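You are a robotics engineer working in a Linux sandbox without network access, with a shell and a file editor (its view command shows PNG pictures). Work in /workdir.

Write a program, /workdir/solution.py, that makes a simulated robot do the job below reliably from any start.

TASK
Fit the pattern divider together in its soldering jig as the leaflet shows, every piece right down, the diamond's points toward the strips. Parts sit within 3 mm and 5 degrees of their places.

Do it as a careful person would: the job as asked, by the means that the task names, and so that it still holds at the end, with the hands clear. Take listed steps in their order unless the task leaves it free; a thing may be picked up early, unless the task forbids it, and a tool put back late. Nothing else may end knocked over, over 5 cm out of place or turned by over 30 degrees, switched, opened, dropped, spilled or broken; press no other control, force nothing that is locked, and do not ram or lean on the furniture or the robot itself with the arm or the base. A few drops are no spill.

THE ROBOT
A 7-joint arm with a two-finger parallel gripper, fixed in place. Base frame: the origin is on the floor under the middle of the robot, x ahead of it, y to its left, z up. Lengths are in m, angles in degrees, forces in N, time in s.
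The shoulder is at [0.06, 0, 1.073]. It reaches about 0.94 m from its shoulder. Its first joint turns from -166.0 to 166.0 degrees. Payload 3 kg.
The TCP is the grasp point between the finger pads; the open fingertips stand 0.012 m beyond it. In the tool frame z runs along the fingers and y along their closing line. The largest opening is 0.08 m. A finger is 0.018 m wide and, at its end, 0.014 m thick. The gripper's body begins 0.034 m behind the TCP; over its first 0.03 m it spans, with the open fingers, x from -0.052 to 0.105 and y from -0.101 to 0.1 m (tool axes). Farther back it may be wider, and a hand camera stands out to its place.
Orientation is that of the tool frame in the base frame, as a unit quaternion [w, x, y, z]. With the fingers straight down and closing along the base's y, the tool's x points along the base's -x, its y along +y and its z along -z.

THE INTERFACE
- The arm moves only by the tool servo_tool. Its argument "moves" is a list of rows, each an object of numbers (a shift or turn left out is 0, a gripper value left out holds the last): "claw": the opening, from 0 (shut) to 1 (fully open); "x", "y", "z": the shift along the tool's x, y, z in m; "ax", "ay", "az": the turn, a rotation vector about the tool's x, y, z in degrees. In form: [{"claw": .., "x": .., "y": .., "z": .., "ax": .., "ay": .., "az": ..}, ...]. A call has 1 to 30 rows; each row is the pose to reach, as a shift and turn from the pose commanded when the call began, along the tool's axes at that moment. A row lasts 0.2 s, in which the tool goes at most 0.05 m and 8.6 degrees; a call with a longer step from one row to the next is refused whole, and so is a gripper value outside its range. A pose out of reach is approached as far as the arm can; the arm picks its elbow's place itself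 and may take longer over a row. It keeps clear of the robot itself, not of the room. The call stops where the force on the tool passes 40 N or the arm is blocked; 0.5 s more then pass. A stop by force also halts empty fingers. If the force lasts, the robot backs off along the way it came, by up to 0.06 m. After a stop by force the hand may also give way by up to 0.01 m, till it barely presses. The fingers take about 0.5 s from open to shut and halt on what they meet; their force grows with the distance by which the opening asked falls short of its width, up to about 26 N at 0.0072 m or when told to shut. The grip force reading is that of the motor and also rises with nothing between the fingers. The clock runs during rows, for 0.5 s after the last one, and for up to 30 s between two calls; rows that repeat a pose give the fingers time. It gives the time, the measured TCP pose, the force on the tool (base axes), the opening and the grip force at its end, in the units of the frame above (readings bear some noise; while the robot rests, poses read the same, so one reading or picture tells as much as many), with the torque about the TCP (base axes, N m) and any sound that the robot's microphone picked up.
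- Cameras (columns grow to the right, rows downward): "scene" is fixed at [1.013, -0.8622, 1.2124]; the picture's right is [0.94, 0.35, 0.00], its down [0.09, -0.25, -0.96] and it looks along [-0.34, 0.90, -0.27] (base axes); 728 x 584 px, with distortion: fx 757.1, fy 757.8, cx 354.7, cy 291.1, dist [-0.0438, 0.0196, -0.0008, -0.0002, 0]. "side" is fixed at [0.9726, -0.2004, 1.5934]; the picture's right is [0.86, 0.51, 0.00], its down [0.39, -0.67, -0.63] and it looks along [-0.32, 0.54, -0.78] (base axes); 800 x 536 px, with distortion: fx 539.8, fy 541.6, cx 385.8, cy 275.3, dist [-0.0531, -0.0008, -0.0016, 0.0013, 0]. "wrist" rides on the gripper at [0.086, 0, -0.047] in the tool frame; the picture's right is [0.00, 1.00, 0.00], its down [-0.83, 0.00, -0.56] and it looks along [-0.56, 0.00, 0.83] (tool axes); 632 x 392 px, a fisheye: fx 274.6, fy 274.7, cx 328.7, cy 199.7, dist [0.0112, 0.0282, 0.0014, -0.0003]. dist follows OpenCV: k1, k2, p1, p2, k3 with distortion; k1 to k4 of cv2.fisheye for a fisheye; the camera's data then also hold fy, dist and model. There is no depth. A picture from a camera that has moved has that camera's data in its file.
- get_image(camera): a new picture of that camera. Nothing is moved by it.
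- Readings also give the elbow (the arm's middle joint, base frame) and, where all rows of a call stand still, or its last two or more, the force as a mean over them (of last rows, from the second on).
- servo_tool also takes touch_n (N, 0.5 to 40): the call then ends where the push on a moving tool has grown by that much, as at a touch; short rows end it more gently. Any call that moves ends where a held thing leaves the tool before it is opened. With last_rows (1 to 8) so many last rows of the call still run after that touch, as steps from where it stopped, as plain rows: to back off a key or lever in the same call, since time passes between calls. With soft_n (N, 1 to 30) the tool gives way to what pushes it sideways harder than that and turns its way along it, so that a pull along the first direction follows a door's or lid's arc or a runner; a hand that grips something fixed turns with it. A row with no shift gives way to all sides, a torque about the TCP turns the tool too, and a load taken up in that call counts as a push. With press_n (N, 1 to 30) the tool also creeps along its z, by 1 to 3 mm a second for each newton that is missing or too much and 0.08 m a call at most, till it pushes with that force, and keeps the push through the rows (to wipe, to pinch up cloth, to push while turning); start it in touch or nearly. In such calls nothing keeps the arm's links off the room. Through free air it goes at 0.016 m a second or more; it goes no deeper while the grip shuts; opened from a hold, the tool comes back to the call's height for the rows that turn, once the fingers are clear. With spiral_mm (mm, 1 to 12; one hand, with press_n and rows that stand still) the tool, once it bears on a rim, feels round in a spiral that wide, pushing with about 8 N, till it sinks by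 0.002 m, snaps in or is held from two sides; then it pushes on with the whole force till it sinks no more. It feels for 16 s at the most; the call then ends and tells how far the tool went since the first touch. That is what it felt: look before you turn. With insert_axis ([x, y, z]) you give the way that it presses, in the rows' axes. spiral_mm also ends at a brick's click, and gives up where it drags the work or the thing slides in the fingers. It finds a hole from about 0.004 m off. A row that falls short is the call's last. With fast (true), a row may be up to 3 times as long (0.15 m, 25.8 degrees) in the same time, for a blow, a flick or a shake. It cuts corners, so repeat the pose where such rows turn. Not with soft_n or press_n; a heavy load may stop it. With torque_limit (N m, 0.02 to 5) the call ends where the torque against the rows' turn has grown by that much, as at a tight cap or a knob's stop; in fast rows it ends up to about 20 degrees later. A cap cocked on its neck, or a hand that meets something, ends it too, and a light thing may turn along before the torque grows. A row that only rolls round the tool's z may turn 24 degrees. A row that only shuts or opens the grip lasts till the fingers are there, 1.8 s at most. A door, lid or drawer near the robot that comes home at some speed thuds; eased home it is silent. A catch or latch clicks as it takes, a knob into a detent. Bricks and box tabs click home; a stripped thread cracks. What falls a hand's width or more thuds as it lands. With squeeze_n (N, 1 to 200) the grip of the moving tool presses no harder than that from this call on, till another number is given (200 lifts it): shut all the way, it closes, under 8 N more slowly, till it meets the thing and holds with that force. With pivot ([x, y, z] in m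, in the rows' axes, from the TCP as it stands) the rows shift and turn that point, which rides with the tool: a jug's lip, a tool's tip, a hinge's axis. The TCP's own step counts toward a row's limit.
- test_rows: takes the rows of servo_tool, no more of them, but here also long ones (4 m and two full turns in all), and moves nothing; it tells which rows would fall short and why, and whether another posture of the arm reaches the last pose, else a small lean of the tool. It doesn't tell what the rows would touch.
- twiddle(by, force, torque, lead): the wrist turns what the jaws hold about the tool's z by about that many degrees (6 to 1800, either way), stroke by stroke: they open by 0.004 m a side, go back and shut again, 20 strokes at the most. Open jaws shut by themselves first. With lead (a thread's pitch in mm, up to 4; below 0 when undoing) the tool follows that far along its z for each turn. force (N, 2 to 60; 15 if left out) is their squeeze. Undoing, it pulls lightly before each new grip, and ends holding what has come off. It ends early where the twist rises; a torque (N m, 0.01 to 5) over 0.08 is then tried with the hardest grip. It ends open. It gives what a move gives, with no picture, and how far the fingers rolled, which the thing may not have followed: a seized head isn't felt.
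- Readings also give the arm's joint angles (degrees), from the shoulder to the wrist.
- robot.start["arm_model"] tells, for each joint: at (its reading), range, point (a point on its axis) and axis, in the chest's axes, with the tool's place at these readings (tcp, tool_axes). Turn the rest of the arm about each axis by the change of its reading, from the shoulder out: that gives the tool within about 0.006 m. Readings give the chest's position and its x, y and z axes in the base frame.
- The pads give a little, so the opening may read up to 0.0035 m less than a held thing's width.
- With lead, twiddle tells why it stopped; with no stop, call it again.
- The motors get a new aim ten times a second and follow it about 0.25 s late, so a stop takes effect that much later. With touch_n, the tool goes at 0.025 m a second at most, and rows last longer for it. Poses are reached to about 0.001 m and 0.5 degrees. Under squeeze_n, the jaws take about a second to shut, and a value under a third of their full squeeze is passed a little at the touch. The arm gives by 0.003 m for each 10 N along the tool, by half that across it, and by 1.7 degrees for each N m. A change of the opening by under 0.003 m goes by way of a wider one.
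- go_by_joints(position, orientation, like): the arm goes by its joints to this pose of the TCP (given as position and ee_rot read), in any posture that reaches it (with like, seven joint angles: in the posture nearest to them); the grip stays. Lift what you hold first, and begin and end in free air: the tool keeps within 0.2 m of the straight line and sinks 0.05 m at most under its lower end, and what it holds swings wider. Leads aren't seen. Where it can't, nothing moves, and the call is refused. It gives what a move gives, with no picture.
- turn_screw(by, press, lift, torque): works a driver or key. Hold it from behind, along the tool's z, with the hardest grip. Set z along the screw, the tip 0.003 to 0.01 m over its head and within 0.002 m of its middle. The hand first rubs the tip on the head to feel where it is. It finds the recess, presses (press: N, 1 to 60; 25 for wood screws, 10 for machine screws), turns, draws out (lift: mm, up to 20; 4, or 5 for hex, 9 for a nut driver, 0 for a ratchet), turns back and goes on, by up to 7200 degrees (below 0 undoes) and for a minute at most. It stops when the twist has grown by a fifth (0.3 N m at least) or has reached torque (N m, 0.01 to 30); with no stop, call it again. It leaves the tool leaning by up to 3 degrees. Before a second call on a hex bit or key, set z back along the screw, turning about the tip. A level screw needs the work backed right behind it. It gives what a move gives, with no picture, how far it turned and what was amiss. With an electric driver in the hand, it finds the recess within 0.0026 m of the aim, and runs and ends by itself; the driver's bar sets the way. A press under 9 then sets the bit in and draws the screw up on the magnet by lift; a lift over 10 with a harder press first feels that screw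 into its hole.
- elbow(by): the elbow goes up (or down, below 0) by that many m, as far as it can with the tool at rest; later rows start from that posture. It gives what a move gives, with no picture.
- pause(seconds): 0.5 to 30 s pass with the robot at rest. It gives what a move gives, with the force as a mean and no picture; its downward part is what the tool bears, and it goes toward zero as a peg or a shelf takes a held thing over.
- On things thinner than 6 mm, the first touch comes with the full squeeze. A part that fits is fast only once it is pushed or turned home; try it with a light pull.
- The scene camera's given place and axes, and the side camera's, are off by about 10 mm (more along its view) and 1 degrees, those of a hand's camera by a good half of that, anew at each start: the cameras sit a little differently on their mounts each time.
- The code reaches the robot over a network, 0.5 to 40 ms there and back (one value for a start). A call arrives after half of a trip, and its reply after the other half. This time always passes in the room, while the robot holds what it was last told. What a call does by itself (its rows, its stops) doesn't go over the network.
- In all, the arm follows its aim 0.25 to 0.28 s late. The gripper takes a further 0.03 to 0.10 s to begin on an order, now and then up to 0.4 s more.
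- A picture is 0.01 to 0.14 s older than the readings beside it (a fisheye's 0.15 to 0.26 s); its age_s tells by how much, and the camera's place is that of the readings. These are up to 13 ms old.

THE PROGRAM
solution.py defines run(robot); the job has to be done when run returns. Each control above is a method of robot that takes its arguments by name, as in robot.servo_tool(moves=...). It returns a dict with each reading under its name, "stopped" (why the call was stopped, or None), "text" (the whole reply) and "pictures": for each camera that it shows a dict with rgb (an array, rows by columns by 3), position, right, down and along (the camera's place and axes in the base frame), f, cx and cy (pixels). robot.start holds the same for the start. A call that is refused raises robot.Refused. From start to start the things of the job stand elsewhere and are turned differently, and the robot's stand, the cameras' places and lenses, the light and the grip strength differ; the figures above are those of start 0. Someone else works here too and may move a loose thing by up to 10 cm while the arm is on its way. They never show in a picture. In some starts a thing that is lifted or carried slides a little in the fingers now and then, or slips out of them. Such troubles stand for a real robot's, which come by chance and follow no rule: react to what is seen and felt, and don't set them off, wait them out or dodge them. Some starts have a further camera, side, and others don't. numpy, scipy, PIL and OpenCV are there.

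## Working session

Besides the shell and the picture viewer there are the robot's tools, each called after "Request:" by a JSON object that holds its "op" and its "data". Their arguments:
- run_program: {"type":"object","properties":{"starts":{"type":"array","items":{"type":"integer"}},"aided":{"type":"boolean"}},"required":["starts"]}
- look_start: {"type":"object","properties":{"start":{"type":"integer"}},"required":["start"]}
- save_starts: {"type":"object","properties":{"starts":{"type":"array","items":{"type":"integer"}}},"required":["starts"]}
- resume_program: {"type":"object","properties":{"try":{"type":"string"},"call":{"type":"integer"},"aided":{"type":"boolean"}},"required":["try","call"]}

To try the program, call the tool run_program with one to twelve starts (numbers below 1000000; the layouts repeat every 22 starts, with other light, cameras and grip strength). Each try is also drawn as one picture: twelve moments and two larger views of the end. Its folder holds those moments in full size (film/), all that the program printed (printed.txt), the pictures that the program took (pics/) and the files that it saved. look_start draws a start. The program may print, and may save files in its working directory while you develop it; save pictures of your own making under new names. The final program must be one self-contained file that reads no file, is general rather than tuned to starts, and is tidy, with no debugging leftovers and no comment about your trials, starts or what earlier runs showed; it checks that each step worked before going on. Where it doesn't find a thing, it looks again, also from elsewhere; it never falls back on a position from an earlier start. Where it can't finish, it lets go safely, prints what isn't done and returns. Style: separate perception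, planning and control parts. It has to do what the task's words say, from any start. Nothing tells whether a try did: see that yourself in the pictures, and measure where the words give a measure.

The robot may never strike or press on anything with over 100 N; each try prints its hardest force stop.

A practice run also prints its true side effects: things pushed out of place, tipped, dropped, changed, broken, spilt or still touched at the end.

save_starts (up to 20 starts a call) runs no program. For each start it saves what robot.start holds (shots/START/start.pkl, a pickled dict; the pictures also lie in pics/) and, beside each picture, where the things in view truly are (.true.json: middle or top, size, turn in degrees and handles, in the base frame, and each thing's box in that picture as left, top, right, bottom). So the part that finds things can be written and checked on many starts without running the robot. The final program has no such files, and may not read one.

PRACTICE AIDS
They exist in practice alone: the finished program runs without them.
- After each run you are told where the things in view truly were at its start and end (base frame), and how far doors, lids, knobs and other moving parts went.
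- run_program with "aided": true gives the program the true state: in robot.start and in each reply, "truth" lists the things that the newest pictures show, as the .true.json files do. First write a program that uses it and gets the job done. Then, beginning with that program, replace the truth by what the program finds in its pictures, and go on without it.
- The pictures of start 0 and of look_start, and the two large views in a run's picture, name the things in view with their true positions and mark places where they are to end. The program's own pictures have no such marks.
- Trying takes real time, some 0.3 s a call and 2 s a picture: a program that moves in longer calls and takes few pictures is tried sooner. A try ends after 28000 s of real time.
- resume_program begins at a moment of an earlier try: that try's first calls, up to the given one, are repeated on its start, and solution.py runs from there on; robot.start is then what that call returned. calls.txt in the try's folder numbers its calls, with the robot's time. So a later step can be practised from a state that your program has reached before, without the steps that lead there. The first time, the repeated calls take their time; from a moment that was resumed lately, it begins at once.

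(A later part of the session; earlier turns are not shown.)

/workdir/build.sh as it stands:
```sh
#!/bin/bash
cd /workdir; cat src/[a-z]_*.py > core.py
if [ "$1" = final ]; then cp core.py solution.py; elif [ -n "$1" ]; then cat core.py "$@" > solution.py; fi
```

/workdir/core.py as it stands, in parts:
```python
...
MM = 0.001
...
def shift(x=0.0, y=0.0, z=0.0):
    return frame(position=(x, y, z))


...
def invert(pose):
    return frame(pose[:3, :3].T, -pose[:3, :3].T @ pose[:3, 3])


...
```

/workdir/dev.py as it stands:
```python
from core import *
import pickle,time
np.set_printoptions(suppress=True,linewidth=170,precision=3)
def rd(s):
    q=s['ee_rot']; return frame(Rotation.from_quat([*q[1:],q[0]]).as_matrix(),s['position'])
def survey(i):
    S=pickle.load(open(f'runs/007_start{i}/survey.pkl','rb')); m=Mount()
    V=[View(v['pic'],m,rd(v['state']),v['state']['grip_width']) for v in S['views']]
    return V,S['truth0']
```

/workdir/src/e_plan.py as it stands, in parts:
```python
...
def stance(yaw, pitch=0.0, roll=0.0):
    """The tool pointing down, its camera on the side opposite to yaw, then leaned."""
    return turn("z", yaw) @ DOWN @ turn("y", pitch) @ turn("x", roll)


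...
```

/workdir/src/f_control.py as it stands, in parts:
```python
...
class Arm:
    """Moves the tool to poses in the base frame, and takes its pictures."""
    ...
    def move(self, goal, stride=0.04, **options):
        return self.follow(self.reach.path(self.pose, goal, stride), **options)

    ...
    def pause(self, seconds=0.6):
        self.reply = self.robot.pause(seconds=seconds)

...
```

```bash
cd /workdir && cat runs/008_start0/log.txt | cut -c1-170
```

```text
4 == long strip [0.459, 0.558, 0.762] 0 cost 0.6 hold [0. 0. 7.] pitch 0 roll 0 spare 113 j7 -81 -99
8 pre None [30.5, 45.9, 27.9, 93.7, -27.2, 46.9, -64.7]
13 at None [0.  0.1 0.3] [-0.  -0.1  0.1]
13 at [0.  0.1 0.3] [-0.  -0.1  0.1]
14 grip 0.0017 26.0 [0.1 0.2 0.1] [-0.06, -0.04, 0.05]
16   inhand grip [0.1 0.1 7.3] tilt 0 yaw -45.0 w 0.0017 [-0.1  0.2  0.1] [0.09, 0.13, 0.02] None
18 lift None None
20   inhand lift [-0.2 -0.5  7.2] tilt 0 yaw -45.0 w 0.0017 [ 0.2  0.1 -0.8] [0.01, 0.02, 0.02] None
23 carry None
25   inhand hover [-0.2 -0.5  6.7] tilt 0 yaw -44.0 w 0.0017 [-0.1 -0.1 -0.9] [-0.02, -0.02, 0.02] None
26 near [ 0.5  0.3 -0. ] [-0.1  0.4 -0.3]
27   step [ 0.4 -0.2 -1.9] [ 0.1 -0.   0.2]
28   step [ 0.4 -0.2  0.1] [ 0.1 -0.   0.2]
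29   step [ 0.5 -0.4 -0.2] [ 0.1 -0.  -0.3]
30   step [ 0.5 -0.4  0.9] [ 0.1 -0.  -0.3]
32   inhand low [-0.7  0.1  6.9] tilt 0 yaw -44.0 w 0.0017 [ 0.1 -0.1 -0.8] [0.0, -0.01, 0.03] None
33 insert stopped in row 8: the force on the tool changed by as much as was asked; the commanded pose now lies on the row's line, as far along as the tool got [-0.1  0.1 
35   inhand insert [0.1 0.  7.1] tilt 1 yaw -44.0 w 0.0017 [-0.6 -1.  -0.8] [0.03, 0.01, -0.1] None
39   end [-0.1  0.   0. ] 0 -44.0
44 == long strip [0.489, 0.588, 0.762] 0 cost 0.61 hold [0. 0. 7.] pitch 0 roll 0 spare 72 j7 -81 -100
48 pre None [33.6, 53.0, 26.9, 80.0, -26.6, 53.5, -67.7]
53 at None [ 0.9  0.3 -0.3] [-0.  -0.1 -0. ]
56 at [ 0.  -0.2 -0.2] [-0.  -0.1 -0. ]
57 grip 0.002 26.3 [-0.   0.1  0.1] [0.08, 0.06, -0.04]
59   inhand grip [ 0.5 -0.2  7. ] tilt 0 yaw -45.0 w 0.002 [-0.2  0.4 -0.1] [0.05, 0.05, 0.03] None
61 lift None None
63   inhand lift [0.1 0.8 7.5] tilt 0 yaw -45.0 w 0.002 [-0.1  0.1 -0.8] [-0.02, 0.02, -0.01] None
66 carry None
68   inhand hover [0.2 0.5 7. ] tilt 0 yaw -44.0 w 0.002 [ 0.1 -0.1 -1.1] [0.0, 0.01, 0.0] None
69 near [-0.1 -0.4  0.9] [-0.3 -0.  -0.3]
70   step [0.9 0.8 0.4] [0.2 0.2 0.2]
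71   step [-0.4  0.2  0.1] [-0.2 -0.4  0.2]
72   step [0.3 0.3 0. ] [ 0.2  0.2 -0.3]
73   step [-0.8 -0.8  0.5] [-0.2  0.1  0.2]
75   inhand low [ 0.3 -0.2  7.3] tilt 1 yaw -44.0 w 0.002 [ 0.1  0.1 -0.6] [0.0, 0.04, 0.03] None
76 insert stopped in row 9: the force on the tool changed by as much as was asked; the commanded pose now lies on the row's line, as far along as the tool got [-0.1  0.3 
78   inhand insert [ 0.5 -0.2  7.1] tilt 0 yaw -44.0 w 0.002 [-1.9 -1.2 -0.9] [0.0, 0.03, -0.08] None
82   end [0.6 0.  0. ] 0 -44.0
87 == long strip [0.518, 0.617, 0.762] 0 cost 0.61 hold [0. 0. 7.] pitch 0 roll 0 spare 32 j7 -82 -101
91 pre None [37.9, 62.6, 26.5, 61.3, -27.0, 61.6, -70.3]
96 at None [-0.8 -0.9  0. ] [-0.1 -0.2  0.2]
99 at [0.4 0.6 0.6] [-0.1 -0.2 -0.3]
100 grip 0.0019 25.7 [-0.  -0.1  0.2] [-0.01, -0.07, 0.06]
102   inhand grip [0.1 0.7 7.6] tilt 1 yaw -45.0 w 0.0019 [ 0.1 -0.1  0.1] [0.04, 0.05, 0.01] None
104 lift None None
106   inhand lift [-0.1  0.6  7.1] tilt 0 yaw -45.0 w 0.0019 [ 0.1  0.1 -0.8] [0.0, -0.04, 0.03] None
109 carry None
111   inhand hover [-0.2  0.1  7.6] tilt 0 yaw -44.0 w 0.0019 [-0.1 -0.  -0.8] [0.01, 0.0, -0.02] None
112 near [ 2.  -0.1 -0.6] [ 0.4 -0.   0.1]
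113   step [-0.   0.7  0.7] [-0.  -0.1  0.1]
114   step [-0.1  0.3 -0.5] [-0.2  0.2 -0.2]
115   step [-0.1  0.2  0.3] [-0.2  0.2 -0.2]
116   step [-1.1  0.5 -0.2] [ 0.4 -0.2  0.3]
118   inhand low [0.7 0.1 7.9] tilt 0 yaw -44.0 w 0.0017 [ 0.  -0.2 -0.8] [-0.01, -0.01, -0.01] None
119 insert stopped in row 9: the force on the tool changed by as much as was asked; the commanded pose now lies on the row's line, as far along as the tool got [ 0.2 -0.6
121   inhand insert [0.4 0.2 7.6] tilt 0 yaw -44.0 w 0.0017 [-0.1  0.2  0.4] [0.04, 0.02, 0.01] None
125   end [ 0.4 -1.   0. ] 0 -44.0
130 == long strip [0.548, 0.647, 0.762] 0 cost 5.27 hold [0.  0.  7.3] pitch 8 roll 6 spare 12 j7 -83 -104
134 pre None [35.6, 68.5, 30.5, 53.9, -24.6, 56.2, -75.3]
139 at None [-0.6 -0.2 -0. ] [-0.3  0.2 -0. ]
142 at [0.1 0.7 0.2] [-0.2  0.2 -0. ]
143 grip 0.002 26.1 [-2.6 -3.1  1.3] [-0.08, 0.05, 0.08]
145   inhand grip [1.5 0.  7.5] tilt 5 yaw -45.0 w 0.002 [-3.4 -3.6  1.5] [-0.06, 0.08, 0.06] None
147 lift None None
149   inhand lift [1.  0.3 8. ] tilt 6 yaw -46.0 w 0.002 [-0.1 -0.2 -0.5] [0.0, 0.02, 0.04] None
152 carry None
154   inhand hover [ 1.5 -0.1  7.5] tilt 0 yaw -44.0 w 0.002 [-0.2  0.1 -0.8] [-0.01, 0.03, -0.03] None
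155 near [-0.9  0.1  0.9] [-0.1 -0.2 -0. ]
156   step [ 0.3 -0.4  0.4] [-0.1 -0.2 -0. ]
157   step [-0.1  0.2  0.7] [0.2 0.5 0.1]
158   step [-0.9 -0.3 -0.3] [-0.2 -0.1 -0. ]
159   step [1.1 0.2 0.3] [0.4 0.  0.1]
161   inhand low [1.2 0.2 7.2] tilt 0 yaw -44.0 w 0.002 [ 0.1  0.  -0.8] [-0.02, 0.01, 0.02] None
162 insert stopped in row 9: the force on the tool changed by as much as was asked; the commanded pose now lies on the row's line, as far along as the tool got [-0.7  1.1
164   inhand insert [ 1.7 -0.3  7.2] tilt 0 yaw -44.0 w 0.002 [-0.2 -0.3  0.2] [-0.01, 0.01, -0.09] None
168   end [0.1 1.  0. ] 0 -44.0
173 == cross strip [0.789, 0.315, 0.762] 0 cost 7.48 hold [-50.    0.   13.6] pitch 24 roll 0 spare 113 j7 -25 -20
177 pre None [2.1, 47.3, 21.1, 96.1, -11.0, 17.6, -21.2]
182 at None [-0.6 -0.1  0.1] [-0.1 -0.3 -0.1]
183 at [0.4 0.2 0.1] [ 0.  -0.2 -0. ]
184 grip 0.002 26.0 [-0.1  0.1  0.1] [0.02, -0.04, 0.0]
186   inhand grip [-39.6   0.2  32.9] tilt 0 yaw 45.0 w 0.002 [-0.   0.1  0.3] [-0.01, -0.02, 0.01] None
188 lift None None
190   inhand lift [-38.9   0.1  32.4] tilt 0 yaw 45.0 w 0.002 [ 0.1  0.1 -0.7] [-0.02, 0.06, -0.01] None
193 carry None
195   inhand hover [-38.8   0.   32.8] tilt 0 yaw 46.0 w 0.002 [ 0.   0.  -0.6] [-0.02, 0.06, -0.01] None
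196 near [ 0.3 -0.2 -0.6] [ 0.1  0.1 -0.4]
197   step [-1.1 -0.2  1. ] [0.1 0.2 0.3]
198   step [ 0.4 -0.   1. ] [-0.3 -0.1  0.2]
199   step [ 0.3 -0.  -0.4] [-0.2 -0.   0.2]
200   step [ 0.3 -0.1  0.1] [ 0.3  0.1 -0.4]
202   inhand low [-39.4  -0.1  32.7] tilt 0 yaw 46.0 w 0.002 [-0.1 -0.2 -0.5] [-0.05, 0.04, -0.01] None
203 insert stopped in row 11: the force on the tool changed by as much as was asked; the commanded pose now lies on the row's line, as far along as the tool got [ 1.3  0.
205   inhand insert [-39.1   0.7  33. ] tilt 0 yaw 46.0 w 0.002 [-0.8 -1.2  0. ] [0.0, -0.03, 0.0] None
209   end [0.  0.1 0. ] 0 46.0
214 == cross strip [0.818, 0.285, 0.762] 0 cost 0.91 hold [0.  0.  7.3] pitch 8 roll 0 spare 14 j7 -25 -13
218 pre None [10.8, 65.2, 16.9, 54.6, -14.3, 54.7, -20.3]
223 at None [ 1.7 -0.7  0.1] [0.1 0.2 0.2]
226 at [ 0.1  0.6 -0.8] [-0.2 -0.  -0.1]
227 grip 0.0018 26.0 [ 0.1 -0.   0.2] [0.03, -0.02, 0.0]
229   inhand grip [ 0.9 -0.3  6.4] tilt 0 yaw 45.0 w 0.0018 [ 0.2 -0.   0.3] [-0.01, 0.05, -0.02] None
231 lift None None
233   inhand lift [1.2 0.2 6.7] tilt 0 yaw 45.0 w 0.0018 [ 0.1 -0.1 -0.9] [-0.01, -0.03, -0.03] None
236 carry None
238   inhand hover [1.1 0.3 6.4] tilt 0 yaw 46.0 w 0.0018 [-0.   0.2 -0.4] [0.02, 0.02, -0.01] None
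239 near [-0.2  1.2 -0.8] [ 0.1 -0.1  0. ]
240   step [0.5 0.1 1.1] [ 0.1 -0.1  0. ]
241   step [-1.1  0.7 -0. ] [ 0.1 -0.1  0. ]
242   step [-0.9  0.2 -0.6] [-0.6  0.3 -0. ]
243   step [ 0.7 -0.8  0.5] [ 0.1 -0.1  0. ]
245   inhand low [1.3 0.5 6.7] tilt 0 yaw 46.0 w 0.0018 [ 0.   0.1 -0.7] [0.0, 0.04, 0.01] None
246 insert stopped in row 16: the force on the tool changed by as much as was asked; the commanded pose now lies on the row's line, as far along as the tool got [ 1.2  0.
248   inhand insert [1.  0.4 6.5] tilt 0 yaw 46.0 w 0.0018 [-0.2 -0.2  0.1] [0.02, -0.01, 0.01] None
252   end [1.  0.4 0. ] 0 46.0
257 == cross strip [0.848, 0.255, 0.762] 0 cost 1.71 hold [0.  0.  7.4] pitch 16 roll 0 spare 15 j7 -29 -9
261 pre None [6.6, 66.0, 18.0, 56.1, -10.7, 45.5, -26.0]
266 at None [ 0.7  0.7 -0.5] [-0.3  0.1 -0.2]
269 at [ 0.3 -0.4 -0.1] [ 0.1 -0.3  0.1]
270 grip 0.0017 26.5 [-0.4  0.3  0.1] [0.03, -0.03, -0.04]
272   inhand grip [1.1 0.3 7.4] tilt 0 yaw 45.0 w 0.0017 [-0.5  0.3  0. ] [0.01, -0.01, -0.02] None
274 lift None None
276   inhand lift [0.8 0.4 7.2] tilt 0 yaw 45.0 w 0.0017 [-0.   0.2 -0.8] [0.06, 0.03, 0.01] None
279 carry None
281   inhand hover [0.7 0.1 7.1] tilt 0 yaw 46.0 w 0.0017 [ 0.1  0.1 -0.6] [0.01, 0.01, 0.02] None
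282 near [0.8 1.3 0.2] [-0.2 -0.1  0.2]
283   step [-0.7  0.4 -0.4] [0.3 0.1 0.2]
284   step [-0.5 -0.1  0.2] [-0.3  0.  -0.4]
285   step [ 0.6 -0.1 -0.2] [0.3 0.1 0.2]
286   step [0.7 0.  0.8] [-0.3 -0.   0.1]
288   inhand low [ 0.6 -0.6  7.1] tilt 0 yaw 46.0 w 0.0017 [-0.   0.2 -0.6] [0.01, 0.01, -0.03] None
289 insert stopped in row 16: the force on the tool changed by as much as was asked; the commanded pose now lies on the row's line, as far along as the tool got [-0.1 -0.
291   inhand insert [ 1.  -0.5  7.5] tilt 0 yaw 46.0 w 0.0017 [ 0.  -0.   0.3] [0.0, -0.01, 0.01] None
295   end [ 1.  -0.4  0. ] 0 46.0
300 no grasp {'name': 'tinned cross strip', 'centre': [0.878, 0.226, 0.762], 'size': [0.166, 0.002, 0.026], 'yaw': 45.0, 'tilt': 0, 'foot_top_z': [0.749, 0.775]}
304 == ring [0.409, 0.352, 0.757] 12 cost 0.36 hold [ 0.  0. 15.] pitch 0 roll 0.0 spare 337 j7 6 -29
308 pre None [28.6, 15.5, 12.4, 147.4, -23.6, 6.0, 24.4]
313 at None [-0.3  1.   0.6] [-0.1 -0.   0. ]
316 at [-1.   0.2 -0.2] [0.4 0.2 0.1]
317 grip 0.0443 25.7 [-0.1 -0.1  0.4] [0.02, -0.01, -0.02]
319   inhand grip [ 0.  -0.2 14.6] tilt 12 yaw 54.0 w 0.0443 [-0.2 -0.   0.2] [0.01, 0.02, -0.01] None
321 lift None None
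323   inhand lift [-0.5 -0.3 14.3] tilt 12 yaw 54.0 w 0.0443 [ 0.   0.2 -0.5] [0.0, -0.01, 0.0] None
326 carry None
328   inhand hover [-1.2  0.  14.3] tilt 0 yaw 76.0 w 0.0443 [ 0.   0.4 -0.6] [-0.02, 0.0, 0.0] None
329 near [ 2.   0.2 -1.3] [-0.  -0.2 -0.1]
330   step [-1.  -0.1 -0. ] [0.1 0.2 0. ]
331   step [0.4 0.2 0.3] [0.1 0.2 0. ]
332   step [0.1 0.1 0.2] [-0.2 -0.4  0. ]
333   step [ 0.3  0.1 -0. ] [0.1 0.2 0. ]
335   inhand low [-0.7  0.3 14.1] tilt 0 yaw 76.0 w 0.0443 [ 0.1 -0.2 -0.5] [0.01, 0.01, 0.0] None
336 insert None [-1.  -0.2 11.7] [0.1 0.2 0. ] [-0.6  0.3 -0.5] [0.02, 0.02, -0.01]
338   inhand insert [-0.1 -0.3 14.4] tilt 0 yaw 76.0 w 0.0443 [ 0.  -0.  -0.7] [-0.01, 0.05, 0.0] None
342   end [-0.7 -0.2  0. ] 0 76.0
347 == ring [0.337, 0.43, 0.758] 14 cost 0.36 hold [ 0.  0. 15.] pitch 0 roll 0.0 spare 327 j7 8 -31
351 pre None [39.8, 17.9, 12.0, 143.3, -42.7, 7.4, 42.4]
356 at None [-0.4 -0.3 -0.7] [ 0.2 -0.1 -0.3]
359 at [-0.4 -0.2  0.6] [-0.1 -0.2 -0.3]
360 grip 0.0444 25.6 [ 0.1  0.2 -0. ] [0.03, -0.01, -0.02]
362   inhand grip [-0.3 -0.1 15.7] tilt 14 yaw -25.0 w 0.0444 [ 0.   0.  -0.1] [0.01, 0.0, 0.05] None
364 lift None None
366   inhand lift [-1.2  0.1 15.7] tilt 14 yaw -25.0 w 0.0444 [-0.1 -0.  -0.7] [-0.02, 0.0, 0.01] None
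369 carry None
371   inhand hover [ 0.2 -0.1 15.9] tilt 1 yaw -13.0 w 0.0444 [ 0.   0.1 -0.5] [-0.02, 0.02, 0.0] None
372 near [ 1.4  0.6 -0.6] [-0.  0.  0.]
373   step [-0.1  0.1 -0.9] [0.1 0.1 0. ]
374   step [ 1.3 -0.7 -0.1] [-0.  0.  0.]
375   step [-0.8  0.2  0.6] [-0.  0.  0.]
376   step [-0.7  0.1 -0.8] [-0.  0.  0.]
378   inhand low [-0.9 -0.1 15.2] tilt 1 yaw -13.0 w 0.0444 [ 0.1  0.3 -0.5] [0.02, 0.0, -0.01] None
379 insert stopped in row 4: the force on the tool changed by as much as was asked; the commanded pose now lies on the row's line, as far along as the tool got [ 0.7  0.8
381   inhand insert [-0.3  0.2 15.7] tilt 1 yaw -13.0 w 0.0444 [-0.1 -0.1  0.2] [-0.01, 0.01, 0.01] None
385   end [-0.2  0.7 11. ] 39 -4.0
390 == ring [0.277, 0.505, 0.76] 20 cost 0.56 hold [ 0.  0. 15.] pitch 0 roll 0.0 spare 302 j7 18 -36
394 pre None [49.0, 21.1, 12.5, 136.1, -67.0, 10.2, 74.0]
399 at None [-0.3 -1.3  0.6] [-0.2  0.2  0.4]
402 at [0.5 0.8 0.1] [-0.  -0.2 -0. ]
403 grip 0.0442 26.3 [-0.1 -0.1  0.3] [-0.01, -0.03, 0.01]
405   inhand grip [ 0.8 -0.  14.6] tilt 20 yaw -54.0 w 0.0442 [ 0.1 -0.1  0.3] [-0.03, 0.01, -0.01] None
407 lift None None
409   inhand lift [ 0.5  0.2 14.5] tilt 20 yaw -54.0 w 0.0442 [-0.1  0.1 -0.7] [-0.04, -0.03, 0.01] None
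412 carry None
414   inhand hover [ 1.2 -0.6 15.1] tilt 0 yaw -29.0 w 0.0442 [ 0.1 -0.  -0.7] [0.02, 0.01, -0.01] None
415 near [-0.2 -0.8 -0.3] [ 0.   0.2 -0.1]
416   step [ 0.1 -0.7  0.4] [-0.2 -0.3 -0.1]
417   step [-0.3  0.8 -0.8] [ 0.3 -0.  -0.1]
418   step [ 0.3 -0.2  0.5] [-0.4  0.3  0.4]
419   step [ 0.  -0.2  1. ] [ 0.3 -0.  -0.1]
421   inhand low [ 1.1 -0.3 14.7] tilt 0 yaw -29.0 w 0.0442 [-0.3 -0.1 -0.6] [0.01, 0.01, 0.02] None
422 insert stopped in row 5: the force on the tool changed by as much as was asked; the commanded pose now lies on the row's line, as far along as the tool got [ 0.3 -1.5
424   inhand insert [ 1.2 -0.2 14.8] tilt 0 yaw -29.0 w 0.0442 [-0.1  0.   0.2] [0.0, 0.03, -0.02] None
428   end [ 0.2 -1.7 11. ] 38 -32.0
433 == ring [0.596, 0.183, 0.76] 18 cost 0.14 hold [ 0.  0. 15.] pitch 0 roll 0.0 spare 280 j7 -27 -37
437 pre None [-7.2, 22.9, 23.3, 138.3, 2.9, 5.1, -32.6]
442 at None [-0.2 -0.  -0.5] [-0.1 -0.2 -0. ]
445 at [-1.1 -0.5 -0.6] [-0.1 -0.2 -0. ]
446 grip 0.0455 26.3 [-0.2  0.   0.1] [0.02, 0.03, 0.02]
448   inhand grip [-0.9  0.6 15. ] tilt 18 yaw -167.0 w 0.0455 [-0.2  0.1 -0.2] [-0.03, 0.01, 0.0] None
450 lift None None
452   inhand lift [-0.6  0.  14.5] tilt 18 yaw -167.0 w 0.0455 [-0.1 -0.2 -0.6] [0.02, -0.03, 0.02] None
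455 carry None
457   inhand hover [-0.8  0.1 14.6] tilt 1 yaw -133.0 w 0.0455 [-0.2 -0.1 -0.6] [0.01, -0.01, 0.03] None
458 near [ 0.9 -0.6 -0.5] [-0.1  0.1 -0.1]
459   step [-0.1 -0.6 -0.2] [ 0.1 -0.3 -0.2]
460   step [-0.2  0.3  0.4] [-0.1  0.1  0.4]
461   step [-0.3  0.3 -0.1] [-0.1  0.1 -0.1]
462   step [-0.  -0.9 -0.6] [-0.1  0.1 -0.1]
464   inhand low [-0.9  0.5 15.6] tilt 1 yaw -133.0 w 0.0455 [-0.   0.1 -0.4] [-0.03, 0.02, -0.01] None
465 insert None [ 1.2  0.7 11.2] [-0.2 -0.1  0.4] [-2.6 -2.8  1.4] [-0.05, 0.03, 0.01]
467   inhand insert [-0.5 -0.3 15.1] tilt 0 yaw -133.0 w 0.0455 [-2.8 -2.8  0.4] [-0.07, 0.06, 0.02] None
471   end [-0.3  0.2  0. ] 0 -133.0
476 == diamond [0.743, 0.142, 0.762] 0 cost 0.18 hold [ 0.  0. 15.] pitch 0 roll 0.0 spare 103 j7 -41 -56
480 pre None [-0.5, 43.5, 14.5, 91.2, -14.1, 46.7, -33.0]
485 at None [ 1.  -0.6 -1.3] [-0.1 -0.1  0.1]
486 at [-0.1  0.3 -0.1] [-0.1 -0.1  0.2]
487 grip 0.0319 26.3 [0.1 0.  0.2] [0.0, 0.01, -0.01]
489   inhand grip [ 0.7  0.6 14.9] tilt 0 yaw -37.0 w 0.0319 [ 0.1 -0.2  0.3] [0.0, 0.01, -0.02] None
491 lift None None
493   inhand lift [ 1.  -0.  14.8] tilt 0 yaw -37.0 w 0.0319 [ 0.1 -0.  -0.5] [0.0, -0.01, 0.0] None
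496 carry None
498   inhand hover [ 1.  -0.5 15.2] tilt 0 yaw 1.0 w 0.0319 [ 0.2  0.1 -0.4] [0.02, 0.02, 0.01] None
499 near [ 1.1 -0.2  0.3] [-0.2 -0.   0.2]
500   step [ 1.  -0.3 -0.2] [ 0.3  0.2 -0.3]
501   step [-0.1  0.8 -0.4] [-0.2 -0.   0.1]
502   step [1.  0.2 0.5] [-0.2 -0.   0.1]
503   step [-0.1  0.9 -0.7] [ 0.3 -0.2 -0.1]
505   inhand low [ 0.7 -0.  15.2] tilt 0 yaw 1.0 w 0.0319 [ 0.   0.1 -0.7] [-0.01, 0.02, -0.01] None
506 insert None [-1.7 -0.4 12.6] [ 0.2 -0.3 -0.1] [ 0.2  1.8 -0.1] [-0.01, -0.03, 0.01]
508   inhand insert [ 0.6  0.4 14.6] tilt 0 yaw 1.0 w 0.0319 [ 1.4  0.9 -0. ] [0.05, 0.0, 0.0] None
512   end [-1. -1.  0.] 0 -1.0
517 == handle [0.85, 0.064, 0.776] 3 cost 1.09 hold [ 0.   0.  25.3] pitch 8 roll 0 spare 21 j7 -69 -11
521 pre None [-6.6, 60.6, 17.2, 58.1, -8.7, 60.0, -66.2]
526 at None [-1.3 -0.6 -0.6] [ 0.2  0.2 -0. ]
529 at [-0.2 -1.3  0.7] [-0.1 -0.   0.2]
530 grip 0.0177 26.2 [ 0.   0.2 -0.1] [-0.02, 0.03, 0.0]
532   inhand grip [ 2.3  0.2 25.9] tilt 3 yaw 162.0 w 0.0177 [0.1 0.4 0. ] [-0.01, 0.02, -0.05] None
534 lift None None
536   inhand lift [ 2.5 -0.  25.7] tilt 3 yaw 162.0 w 0.0177 [ 0.2  0.  -1.3] [-0.01, 0.03, 0.01] None
538 carry None
540   inhand hover [ 2.9  0.  26. ] tilt 4 yaw 136.0 w 0.0177 [-0.3  0.2 -1. ] [0.03, -0.01, 0.02] None
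541 near [-1.6 -0.6 -2.6] [-0.1 -0.4  0. ]
542   step [-0.7 -0.9  0.8] [0.2 0.1 0. ]
543   step [0.  0.3 0.2] [-0.2  0.3  0. ]
544   step [-0.2 -0.1 -0.7] [-0.1  0.1 -0.4]
545   step [ 0.  -0.2 -0.1] [-0.2  0.1  0. ]
547   inhand low [ 2.7 -0.4 26. ] tilt 3 yaw 136.0 w 0.0177 [-2.8 -1.5 -0.9] [-0.13, 0.19, -0.07] None
548 insert stopped in row 5: the force on the tool changed by as much as was asked; the commanded pose now lies on the row's line, as far along as the tool got [ 0.8 -1.3
550   inhand insert [ 2.9 -0.3 26.4] tilt 3 yaw 136.0 w 0.0177 [-2.  -1.1 -1. ] [-0.15, 0.18, -0.06] None
554   end [ 0. -2.  4.] 3 136.0
```

View /workdir/runs/008_start0/film.png

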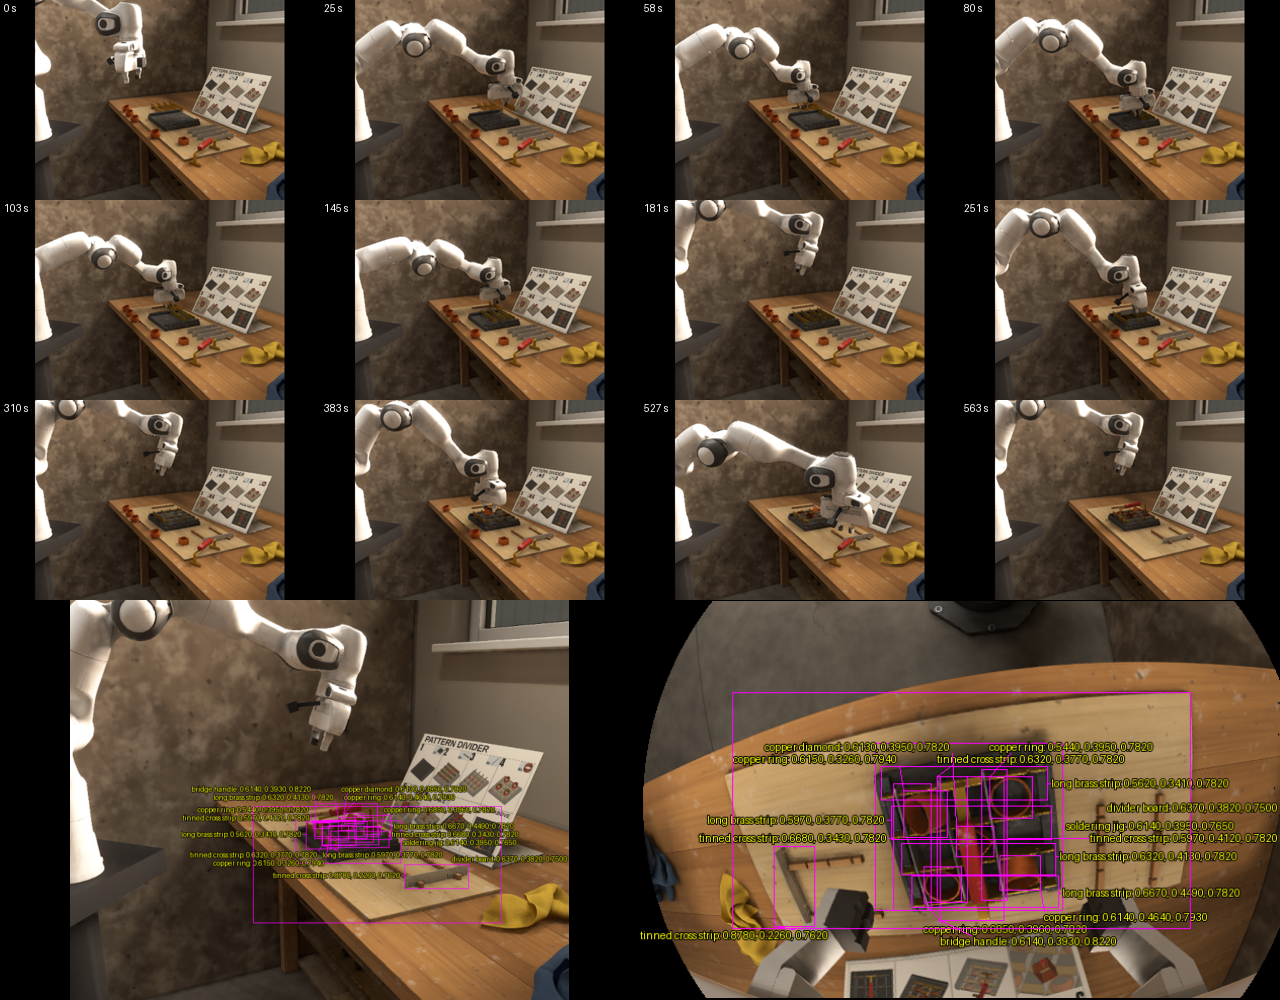

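```bash
cd /workdir
cat > x2.py <<'E'

import pickle
def run(robot):
    arm=Arm(robot); out={}
    goal=shift(.6,.38,.86)@stance(70)
    arm.move(goal); arm.pause(1)
    def step(rows,**k):
        r=robot.servo_tool(moves=rows,**k); arm.reply=r; return r
    def rec(name,cmd):
        out.setdefault(name,[]).append((np.array(cmd,float),{k:v for k,v in arm.reply.items() if k not in('pictures','truth')}))
    cmd=np.zeros(3); rec('line',cmd)
    for ax in range(3):
        for d in [.25]*14+[-.25]*14:
            cmd[ax]+=d; step([{'xyz'[ax]:d*MM}]); rec('line',cmd)
    rng=np.random.default_rng(0)
    def row(v,a=(0,0,0)): return dict(x=float(v[0]*MM),y=float(v[1]*MM),z=float(v[2]*MM),ax=float(a[0]),ay=float(a[1]),az=float(a[2]))
    for k in range(14):
        t=rng.uniform(-3,3,3); d=t-cmd; cmd=t; step([row(d)]*2); rec('jump',cmd)
        arm.pause(1.5); rec('jumpwait',cmd)
    for k in range(14):
        t=rng.uniform(-3,3,3); d=t-cmd; cmd=t
        step([row(d+[0,0,-12])]*2+[row(d+[0,0,-z]) for z in (9,6,4,2,1,0)]); rec('above',cmd)
    for k in range(14):
        t=rng.uniform(-3,3,3); d=t-cmd; cmd=t
        rows=[row(d+A*np.array([np.cos(i*2.1),np.sin(i*2.1),np.cos(i*2.7)]),A*.3*np.array([np.sin(i*2.5),np.cos(i*2.5),np.sin(i*2.3)])) for i,A in enumerate(np.linspace(4,0,14))]
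        step(rows); rec('dither',cmd)
    for k in range(14):
        t=rng.uniform(-3,3,3); d=t-cmd; cmd=t
        step([row(d+[8,8,-8],(2,2,2))]*3+[row(d)]*3); rec('snap',cmd)
    for k in range(14):
        t=rng.uniform(-3,3,3); d=t-cmd; cmd=t
        step([row(d)]*12); rec('long',cmd)
    for k in range(14):
        t=rng.uniform(-3,3,3); d=t-cmd; cmd=t
        step([row(d)]*2,touch_n=5); rec('touch',cmd)
    pickle.dump((out,robot.start['arm_model']),open('out.pkl','wb'))
E
./build.sh x2.py
```

```text
(no output)
```

Request:
{"op": "run_program", "data": {"starts": [0], "aided": true}}

```text
start 0: the program ran to its end; ended at 259 s after 184 calls; force stops 0; side effects: none; picture: runs/009_start0/film.png
truly, at the start (base frame, m): soldering jig middle [0.614, 0.395, 0.765], turned 136.0 degrees; long brass strip middle [0.548, 0.647, 0.762], turned -45.0 degrees; tinned cross strip middle [0.788, 0.315, 0.762], turned 45.0 degrees; copper ring middle [0.277, 0.505, 0.76], turned -54.0 degrees; long brass strip middle [0.518, 0.617, 0.762], turned -45.0 degrees; tinned cross strip middle [0.818, 0.285, 0.762], turned 45.0 degrees; copper ring middle [0.337, 0.43, 0.758], turned -25.0 degrees; long brass strip middle [0.489, 0.588, 0.762], turned -45.0 degrees; tinned cross strip middle [0.848, 0.255, 0.762], turned 45.0 degrees; copper ring middle [0.409, 0.352, 0.757], turned 54.0 degrees; long brass strip middle [0.459, 0.558, 0.762], turned -45.0 degrees; tinned cross strip middle [0.878, 0.226, 0.762], turned 45.0 degrees; copper ring middle [0.596, 0.183, 0.76], turned -167.0 degrees; copper diamond middle [0.742, 0.141, 0.762], turned -37.0 degrees; bridge handle middle [0.85, 0.064, 0.776], turned 162.0 degrees; divider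 board middle [0.636, 0.382, 0.75], turned -45.0 degrees
truly, at the end (base frame, m): soldering jig middle [0.614, 0.395, 0.765], turned 136.0 degrees; long brass strip middle [0.548, 0.647, 0.762], turned -45.0 degrees; tinned cross strip middle [0.788, 0.315, 0.762], turned 45.0 degrees; copper ring middle [0.277, 0.505, 0.76], turned -54.0 degrees; long brass strip middle [0.518, 0.617, 0.762], turned -45.0 degrees; tinned cross strip middle [0.818, 0.285, 0.762], turned 45.0 degrees; copper ring middle [0.337, 0.43, 0.758], turned -25.0 degrees; long brass strip middle [0.489, 0.588, 0.762], turned -45.0 degrees; tinned cross strip middle [0.848, 0.255, 0.762], turned 45.0 degrees; copper ring middle [0.409, 0.352, 0.757], turned 54.0 degrees; long brass strip middle [0.459, 0.558, 0.762], turned -45.0 degrees; tinned cross strip middle [0.878, 0.226, 0.762], turned 45.0 degrees; copper ring middle [0.596, 0.183, 0.76], turned -167.0 degrees; copper diamond middle [0.742, 0.141, 0.762], turned -37.0 degrees; bridge handle middle [0.85, 0.064, 0.776], turned 162.0 degrees; divider board middle [0.636, 0.382, 0.75], turned -45.0 degrees
```

```bash
cd /workdir && cat > t2.py <<'E'
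from dev import *
np.set_printoptions(precision=2)
out,am=pickle.load(open('runs/009_start0/out.pkl','rb'))
P0=rd(out['line'][0][1]); q0=np.array(out['line'][0][1]['joint angles'])
for name,L in out.items():
    E=[]
    for i,(c,s) in enumerate(L):
        l=invert(P0)@rd(s); e=l[:3,3]*1000-c; r=Rotation.from_matrix(l[:3,:3]).as_rotvec(degrees=True)
        E.append(np.r_[e,r])
        if name=='line' and i<58: print(c,l[:3,3]*1000,r,np.array(s['joint angles'])-q0)
    E=np.array(E); print(name,'mean',E.mean(0),'std',E.std(0))
E
python t2.py
```

```text
[0. 0. 0.] [0. 0. 0.] [0. 0. 0.] [0. 0. 0. 0. 0. 0. 0.]
[0.25 0.   0.  ] [0.85 0.86 0.7 ] [0. 0. 0.] [ 0.  -0.1  0.   0.2  0.  -0.2  0. ]
[0.5 0.  0. ] [0.39 0.5  1.6 ] [0. 0. 0.] [ 0.   0.1  0.   0.1  0.  -0.2  0. ]
[0.75 0.   0.  ] [-0.39  0.99  1.4 ] [0. 0. 0.] [ 0.1  0.1  0.   0.1  0.  -0.2  0.1]
[1. 0. 0.] [-0.35  1.09  1.6 ] [0. 0. 0.] [ 0.1  0.1  0.   0.1  0.  -0.2  0.1]
[1.25 0.   0.  ] [-0.35  1.09  1.5 ] [0. 0. 0.] [ 0.1  0.1  0.   0.1  0.  -0.2  0.1]
[1.5 0.  0. ] [0.61 0.52 1.5 ] [0. 0. 0.] [ 0.   0.1  0.   0.2  0.  -0.2  0. ]
[1.75 0.   0.  ] [0.48 0.46 1.3 ] [0. 0. 0.] [ 0.   0.1  0.   0.1  0.  -0.2  0. ]
[2. 0. 0.] [0.58 0.43 1.4 ] [0. 0. 0.] [ 0.   0.1  0.   0.1  0.  -0.2  0. ]
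[2.25 0.   0.  ] [0.58 0.43 1.4 ] [0. 0. 0.] [ 0.   0.1  0.   0.1  0.  -0.2  0. ]
[2.5 0.  0. ] [0.48 0.46 1.4 ] [0. 0. 0.] [ 0.   0.1  0.   0.1  0.  -0.2  0. ]
[2.75 0.   0.  ] [2.11 0.82 1.21] [0. 0. 0.] [-0.1 -0.1  0.   0.5  0.  -0.4  0. ]
[3. 0. 0.] [0.92 1.37 1.3 ] [0. 0. 0.] [ 0.  -0.1  0.   0.4  0.  -0.3  0.1]
[3.25 0.   0.  ] [1.02 1.33 1.3 ] [0. 0. 0.] [ 0.  -0.1  0.   0.4  0.  -0.3  0. ]
[3.5 0.  0. ] [1.02 1.33 1.3 ] [0. 0. 0.] [ 0.  -0.1  0.   0.4  0.  -0.3  0. ]
[3.25 0.   0.  ] [2.11 0.82 0.21] [0. 0. 0.] [-0.1 -0.3  0.   0.5  0.1 -0.3 -0.1]
[3. 0. 0.] [2.21 1.11 0.81] [ 0.07 -0.09  0.  ] [-0.1 -0.3  0.   0.6  0.  -0.4  0. ]
[2.75 0.   0.  ] [1.45 1.92 0.9 ] [0. 0. 0.] [ 0.  -0.2  0.   0.6  0.  -0.3  0.1]
[2.5 0.  0. ] [0.83 1.4  2.1 ] [0. 0. 0.] [ 0.   0.   0.   0.3  0.  -0.3  0.1]
[2.25 0.   0.  ] [0.92 1.37 1.9 ] [0. 0. 0.] [ 0.   0.   0.   0.3  0.  -0.3  0.1]
[2. 0. 0.] [0.76 1.21 0.6 ] [0. 0. 0.] [ 0.  -0.1  0.   0.3  0.  -0.2  0. ]
[1.75 0.   0.  ] [0.66 1.25 1.8 ] [0. 0. 0.] [ 0.   0.   0.   0.3  0.  -0.3  0.1]
[1.5 0.  0. ] [0.66 1.25 1.6 ] [0. 0. 0.] [ 0.   0.   0.   0.3  0.  -0.3  0.1]
[1.25 0.   0.  ] [-0.    1.17  1.6 ] [0. 0. 0.] [ 0.1  0.1  0.   0.1  0.  -0.2  0.1]
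[1. 0. 0.] [0.06 1.04 1.5 ] [0. 0. 0.] [ 0.1  0.1  0.   0.1  0.  -0.2  0.1]
[0.75 0.   0.  ] [0.06 1.04 1.5 ] [0. 0. 0.] [ 0.1  0.1  0.   0.1  0.  -0.2  0.1]
[0.5 0.  0. ] [-0.85  0.31  1.7 ] [0. 0. 0.] [ 0.1  0.3  0.  -0.2  0.  -0.1  0. ]
[0.25 0.   0.  ] [-0.82  0.4   1.6 ] [0. 0. 0.] [ 0.1  0.2  0.  -0.2  0.  -0.1  0. ]
[0. 0. 0.] [-0.82  0.4   1.6 ] [0. 0. 0.] [ 0.1  0.2  0.  -0.2  0.  -0.1  0. ]
[0.   0.25 0.  ] [-0.82  0.4   1.6 ] [0. 0. 0.] [ 0.1  0.2  0.  -0.2  0.  -0.1  0. ]
[0.  0.5 0. ] [-1.53  0.77  0.3 ] [0. 0. 0.] [ 0.2  0.2  0.  -0.2  0.   0.   0.1]
[0.   0.75 0.  ] [-0.71  1.86  1.5 ] [0. 0. 0.] [ 0.2  0.1  0.   0.   0.  -0.2  0.2]
[0. 1. 0.] [-0.87  1.7   1.3 ] [0. 0. 0.] [ 0.2  0.1  0.   0.   0.  -0.2  0.2]
[0.   1.25 0.  ] [-0.74  1.76  1.4 ] [0. 0. 0.] [ 0.2  0.1  0.   0.   0.  -0.2  0.2]
[0.  1.5 0. ] [-0.74  1.76  1.4 ] [0. 0. 0.] [ 0.2  0.1  0.   0.   0.  -0.2  0.2]
[0.   1.75 0.  ] [0.01 2.66 1.3 ] [0. 0. 0.] [ 0.2  0.   0.   0.3  0.  -0.3  0.2]
[0. 2. 0.] [-0.82  3.28  1.2 ] [0. 0. 0.] [ 0.2  0.   0.   0.2  0.  -0.2  0.3]
[0.   2.25 0.  ] [-0.73  3.25  1.2 ] [0. 0. 0.] [ 0.2  0.   0.   0.2  0.  -0.2  0.3]
[0.  2.5 0. ] [-0.82  3.28  1.2 ] [0. 0. 0.] [ 0.2  0.   0.   0.2  0.  -0.2  0.3]
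[0.   2.75 0.  ] [-0.96  3.22  2.7 ] [0. 0. 0.] [ 0.3  0.1  0.   0.2 -0.1 -0.3  0.3]
[0. 3. 0.] [-0.96  3.22  2.6 ] [0. 0. 0.] [ 0.3  0.1  0.   0.2 -0.1 -0.3  0.3]
[0.   3.25 0.  ] [-1.92  3.79  1.09] [0. 0. 0.] [ 0.3  0.   0.   0.1 -0.1 -0.2  0.4]
[0.  3.5 0. ] [-1.82  3.76  1.29] [0. 0. 0.] [ 0.3  0.1  0.   0.1 -0.1 -0.2  0.4]
[0.   3.25 0.  ] [-1.82  3.76  1.29] [0. 0. 0.] [ 0.3  0.1  0.   0.1  0.  -0.2  0.4]
[0. 3. 0.] [-1.82  3.76  1.29] [0. 0. 0.] [ 0.3  0.1  0.   0.1 -0.1 -0.2  0.4]
[0.   2.75 0.  ] [-1.82  3.76  1.29] [0. 0. 0.] [ 0.3  0.1  0.   0.1  0.  -0.2  0.4]
[0.  2.5 0. ] [-0.8   3.06  1.3 ] [ 0.    0.   -0.07] [ 0.2  0.   0.   0.2  0.  -0.2  0.3]
[0.   2.25 0.  ] [-2.42  3.01  1.39] [0. 0. 0.] [ 0.3  0.2  0.  -0.1 -0.1 -0.1  0.3]
[0. 2. 0.] [-1.61  2.29  1.39] [0. 0. 0.] [ 0.2  0.2  0.   0.   0.  -0.1  0.2]
[0.   1.75 0.  ] [-1.71  2.33  1.39] [0. 0. 0.] [ 0.2  0.2  0.   0.   0.  -0.1  0.3]
[0.  1.5 0. ] [-0.59  1.6   0.1 ] [-0.03 -0.16  0.  ] [ 0.1  0.   0.   0.   0.  -0.1  0.1]
[0.   1.25 0.  ] [-0.59  1.6   0.3 ] [0. 0. 0.] [ 0.1  0.   0.   0.   0.  -0.1  0.1]
[0. 1. 0.] [-0.65  1.73  1.4 ] [0. 0. 0.] [ 0.2  0.1  0.   0.   0.  -0.2  0.2]
[0.   0.75 0.  ] [-0.65  1.73  1.2 ] [0. 0. 0.] [ 0.2  0.1  0.   0.   0.  -0.2  0.2]
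[0.  0.5 0. ] [-0.16  1.02  1.4 ] [0. 0. 0.] [ 0.1  0.1  0.   0.1  0.  -0.2  0.1]
[0.   0.25 0.  ] [-0.16  1.02  1.3 ] [0. 0. 0.] [ 0.1  0.1  0.   0.1  0.  -0.2  0.1]
[0. 0. 0.] [-0.88  0.22  1.2 ] [0. 0. 0.] [ 0.1  0.2  0.  -0.2  0.  -0.1  0. ]
[0.   0.   0.25] [-0.76  0.28  2.6 ] [0. 0. 0.] [ 0.1  0.4  0.  -0.2 -0.1 -0.2  0.1]
line mean [-1.09  0.72  1.3   0.   -0.   -0.  ] std [0.56 0.54 0.53 0.01 0.03 0.01]
jump mean [-1.12  1.06  1.44 -0.   -0.02  0.  ] std [0.36 0.59 0.49 0.01 0.06 0.  ]
jumpwait mean [-1.13  1.09  1.46  0.    0.    0.  ] std [0.36 0.61 0.48 0.   0.   0.  ]
above mean [-1.23  0.76  1.59  0.    0.    0.  ] std [0.65 0.49 0.45 0.   0.   0.  ]
dither mean [-1.4   0.78  1.6   0.04 -0.16 -0.18] std [0.42 0.51 0.62 0.12 0.11 0.1 ]
snap mean [-0.77  0.59  1.99  0.02 -0.17 -0.12] std [0.53 0.78 0.83 0.11 0.14 0.1 ]
long mean [-0.96  0.68  1.76 -0.15 -0.38 -0.16] std [0.45 0.59 0.39 0.   0.   0.  ]
touch mean [-1.33  0.83  1.56 -0.15 -0.38 -0.16] std [0.56 0.45 0.41 0.   0.   0.  ]
```

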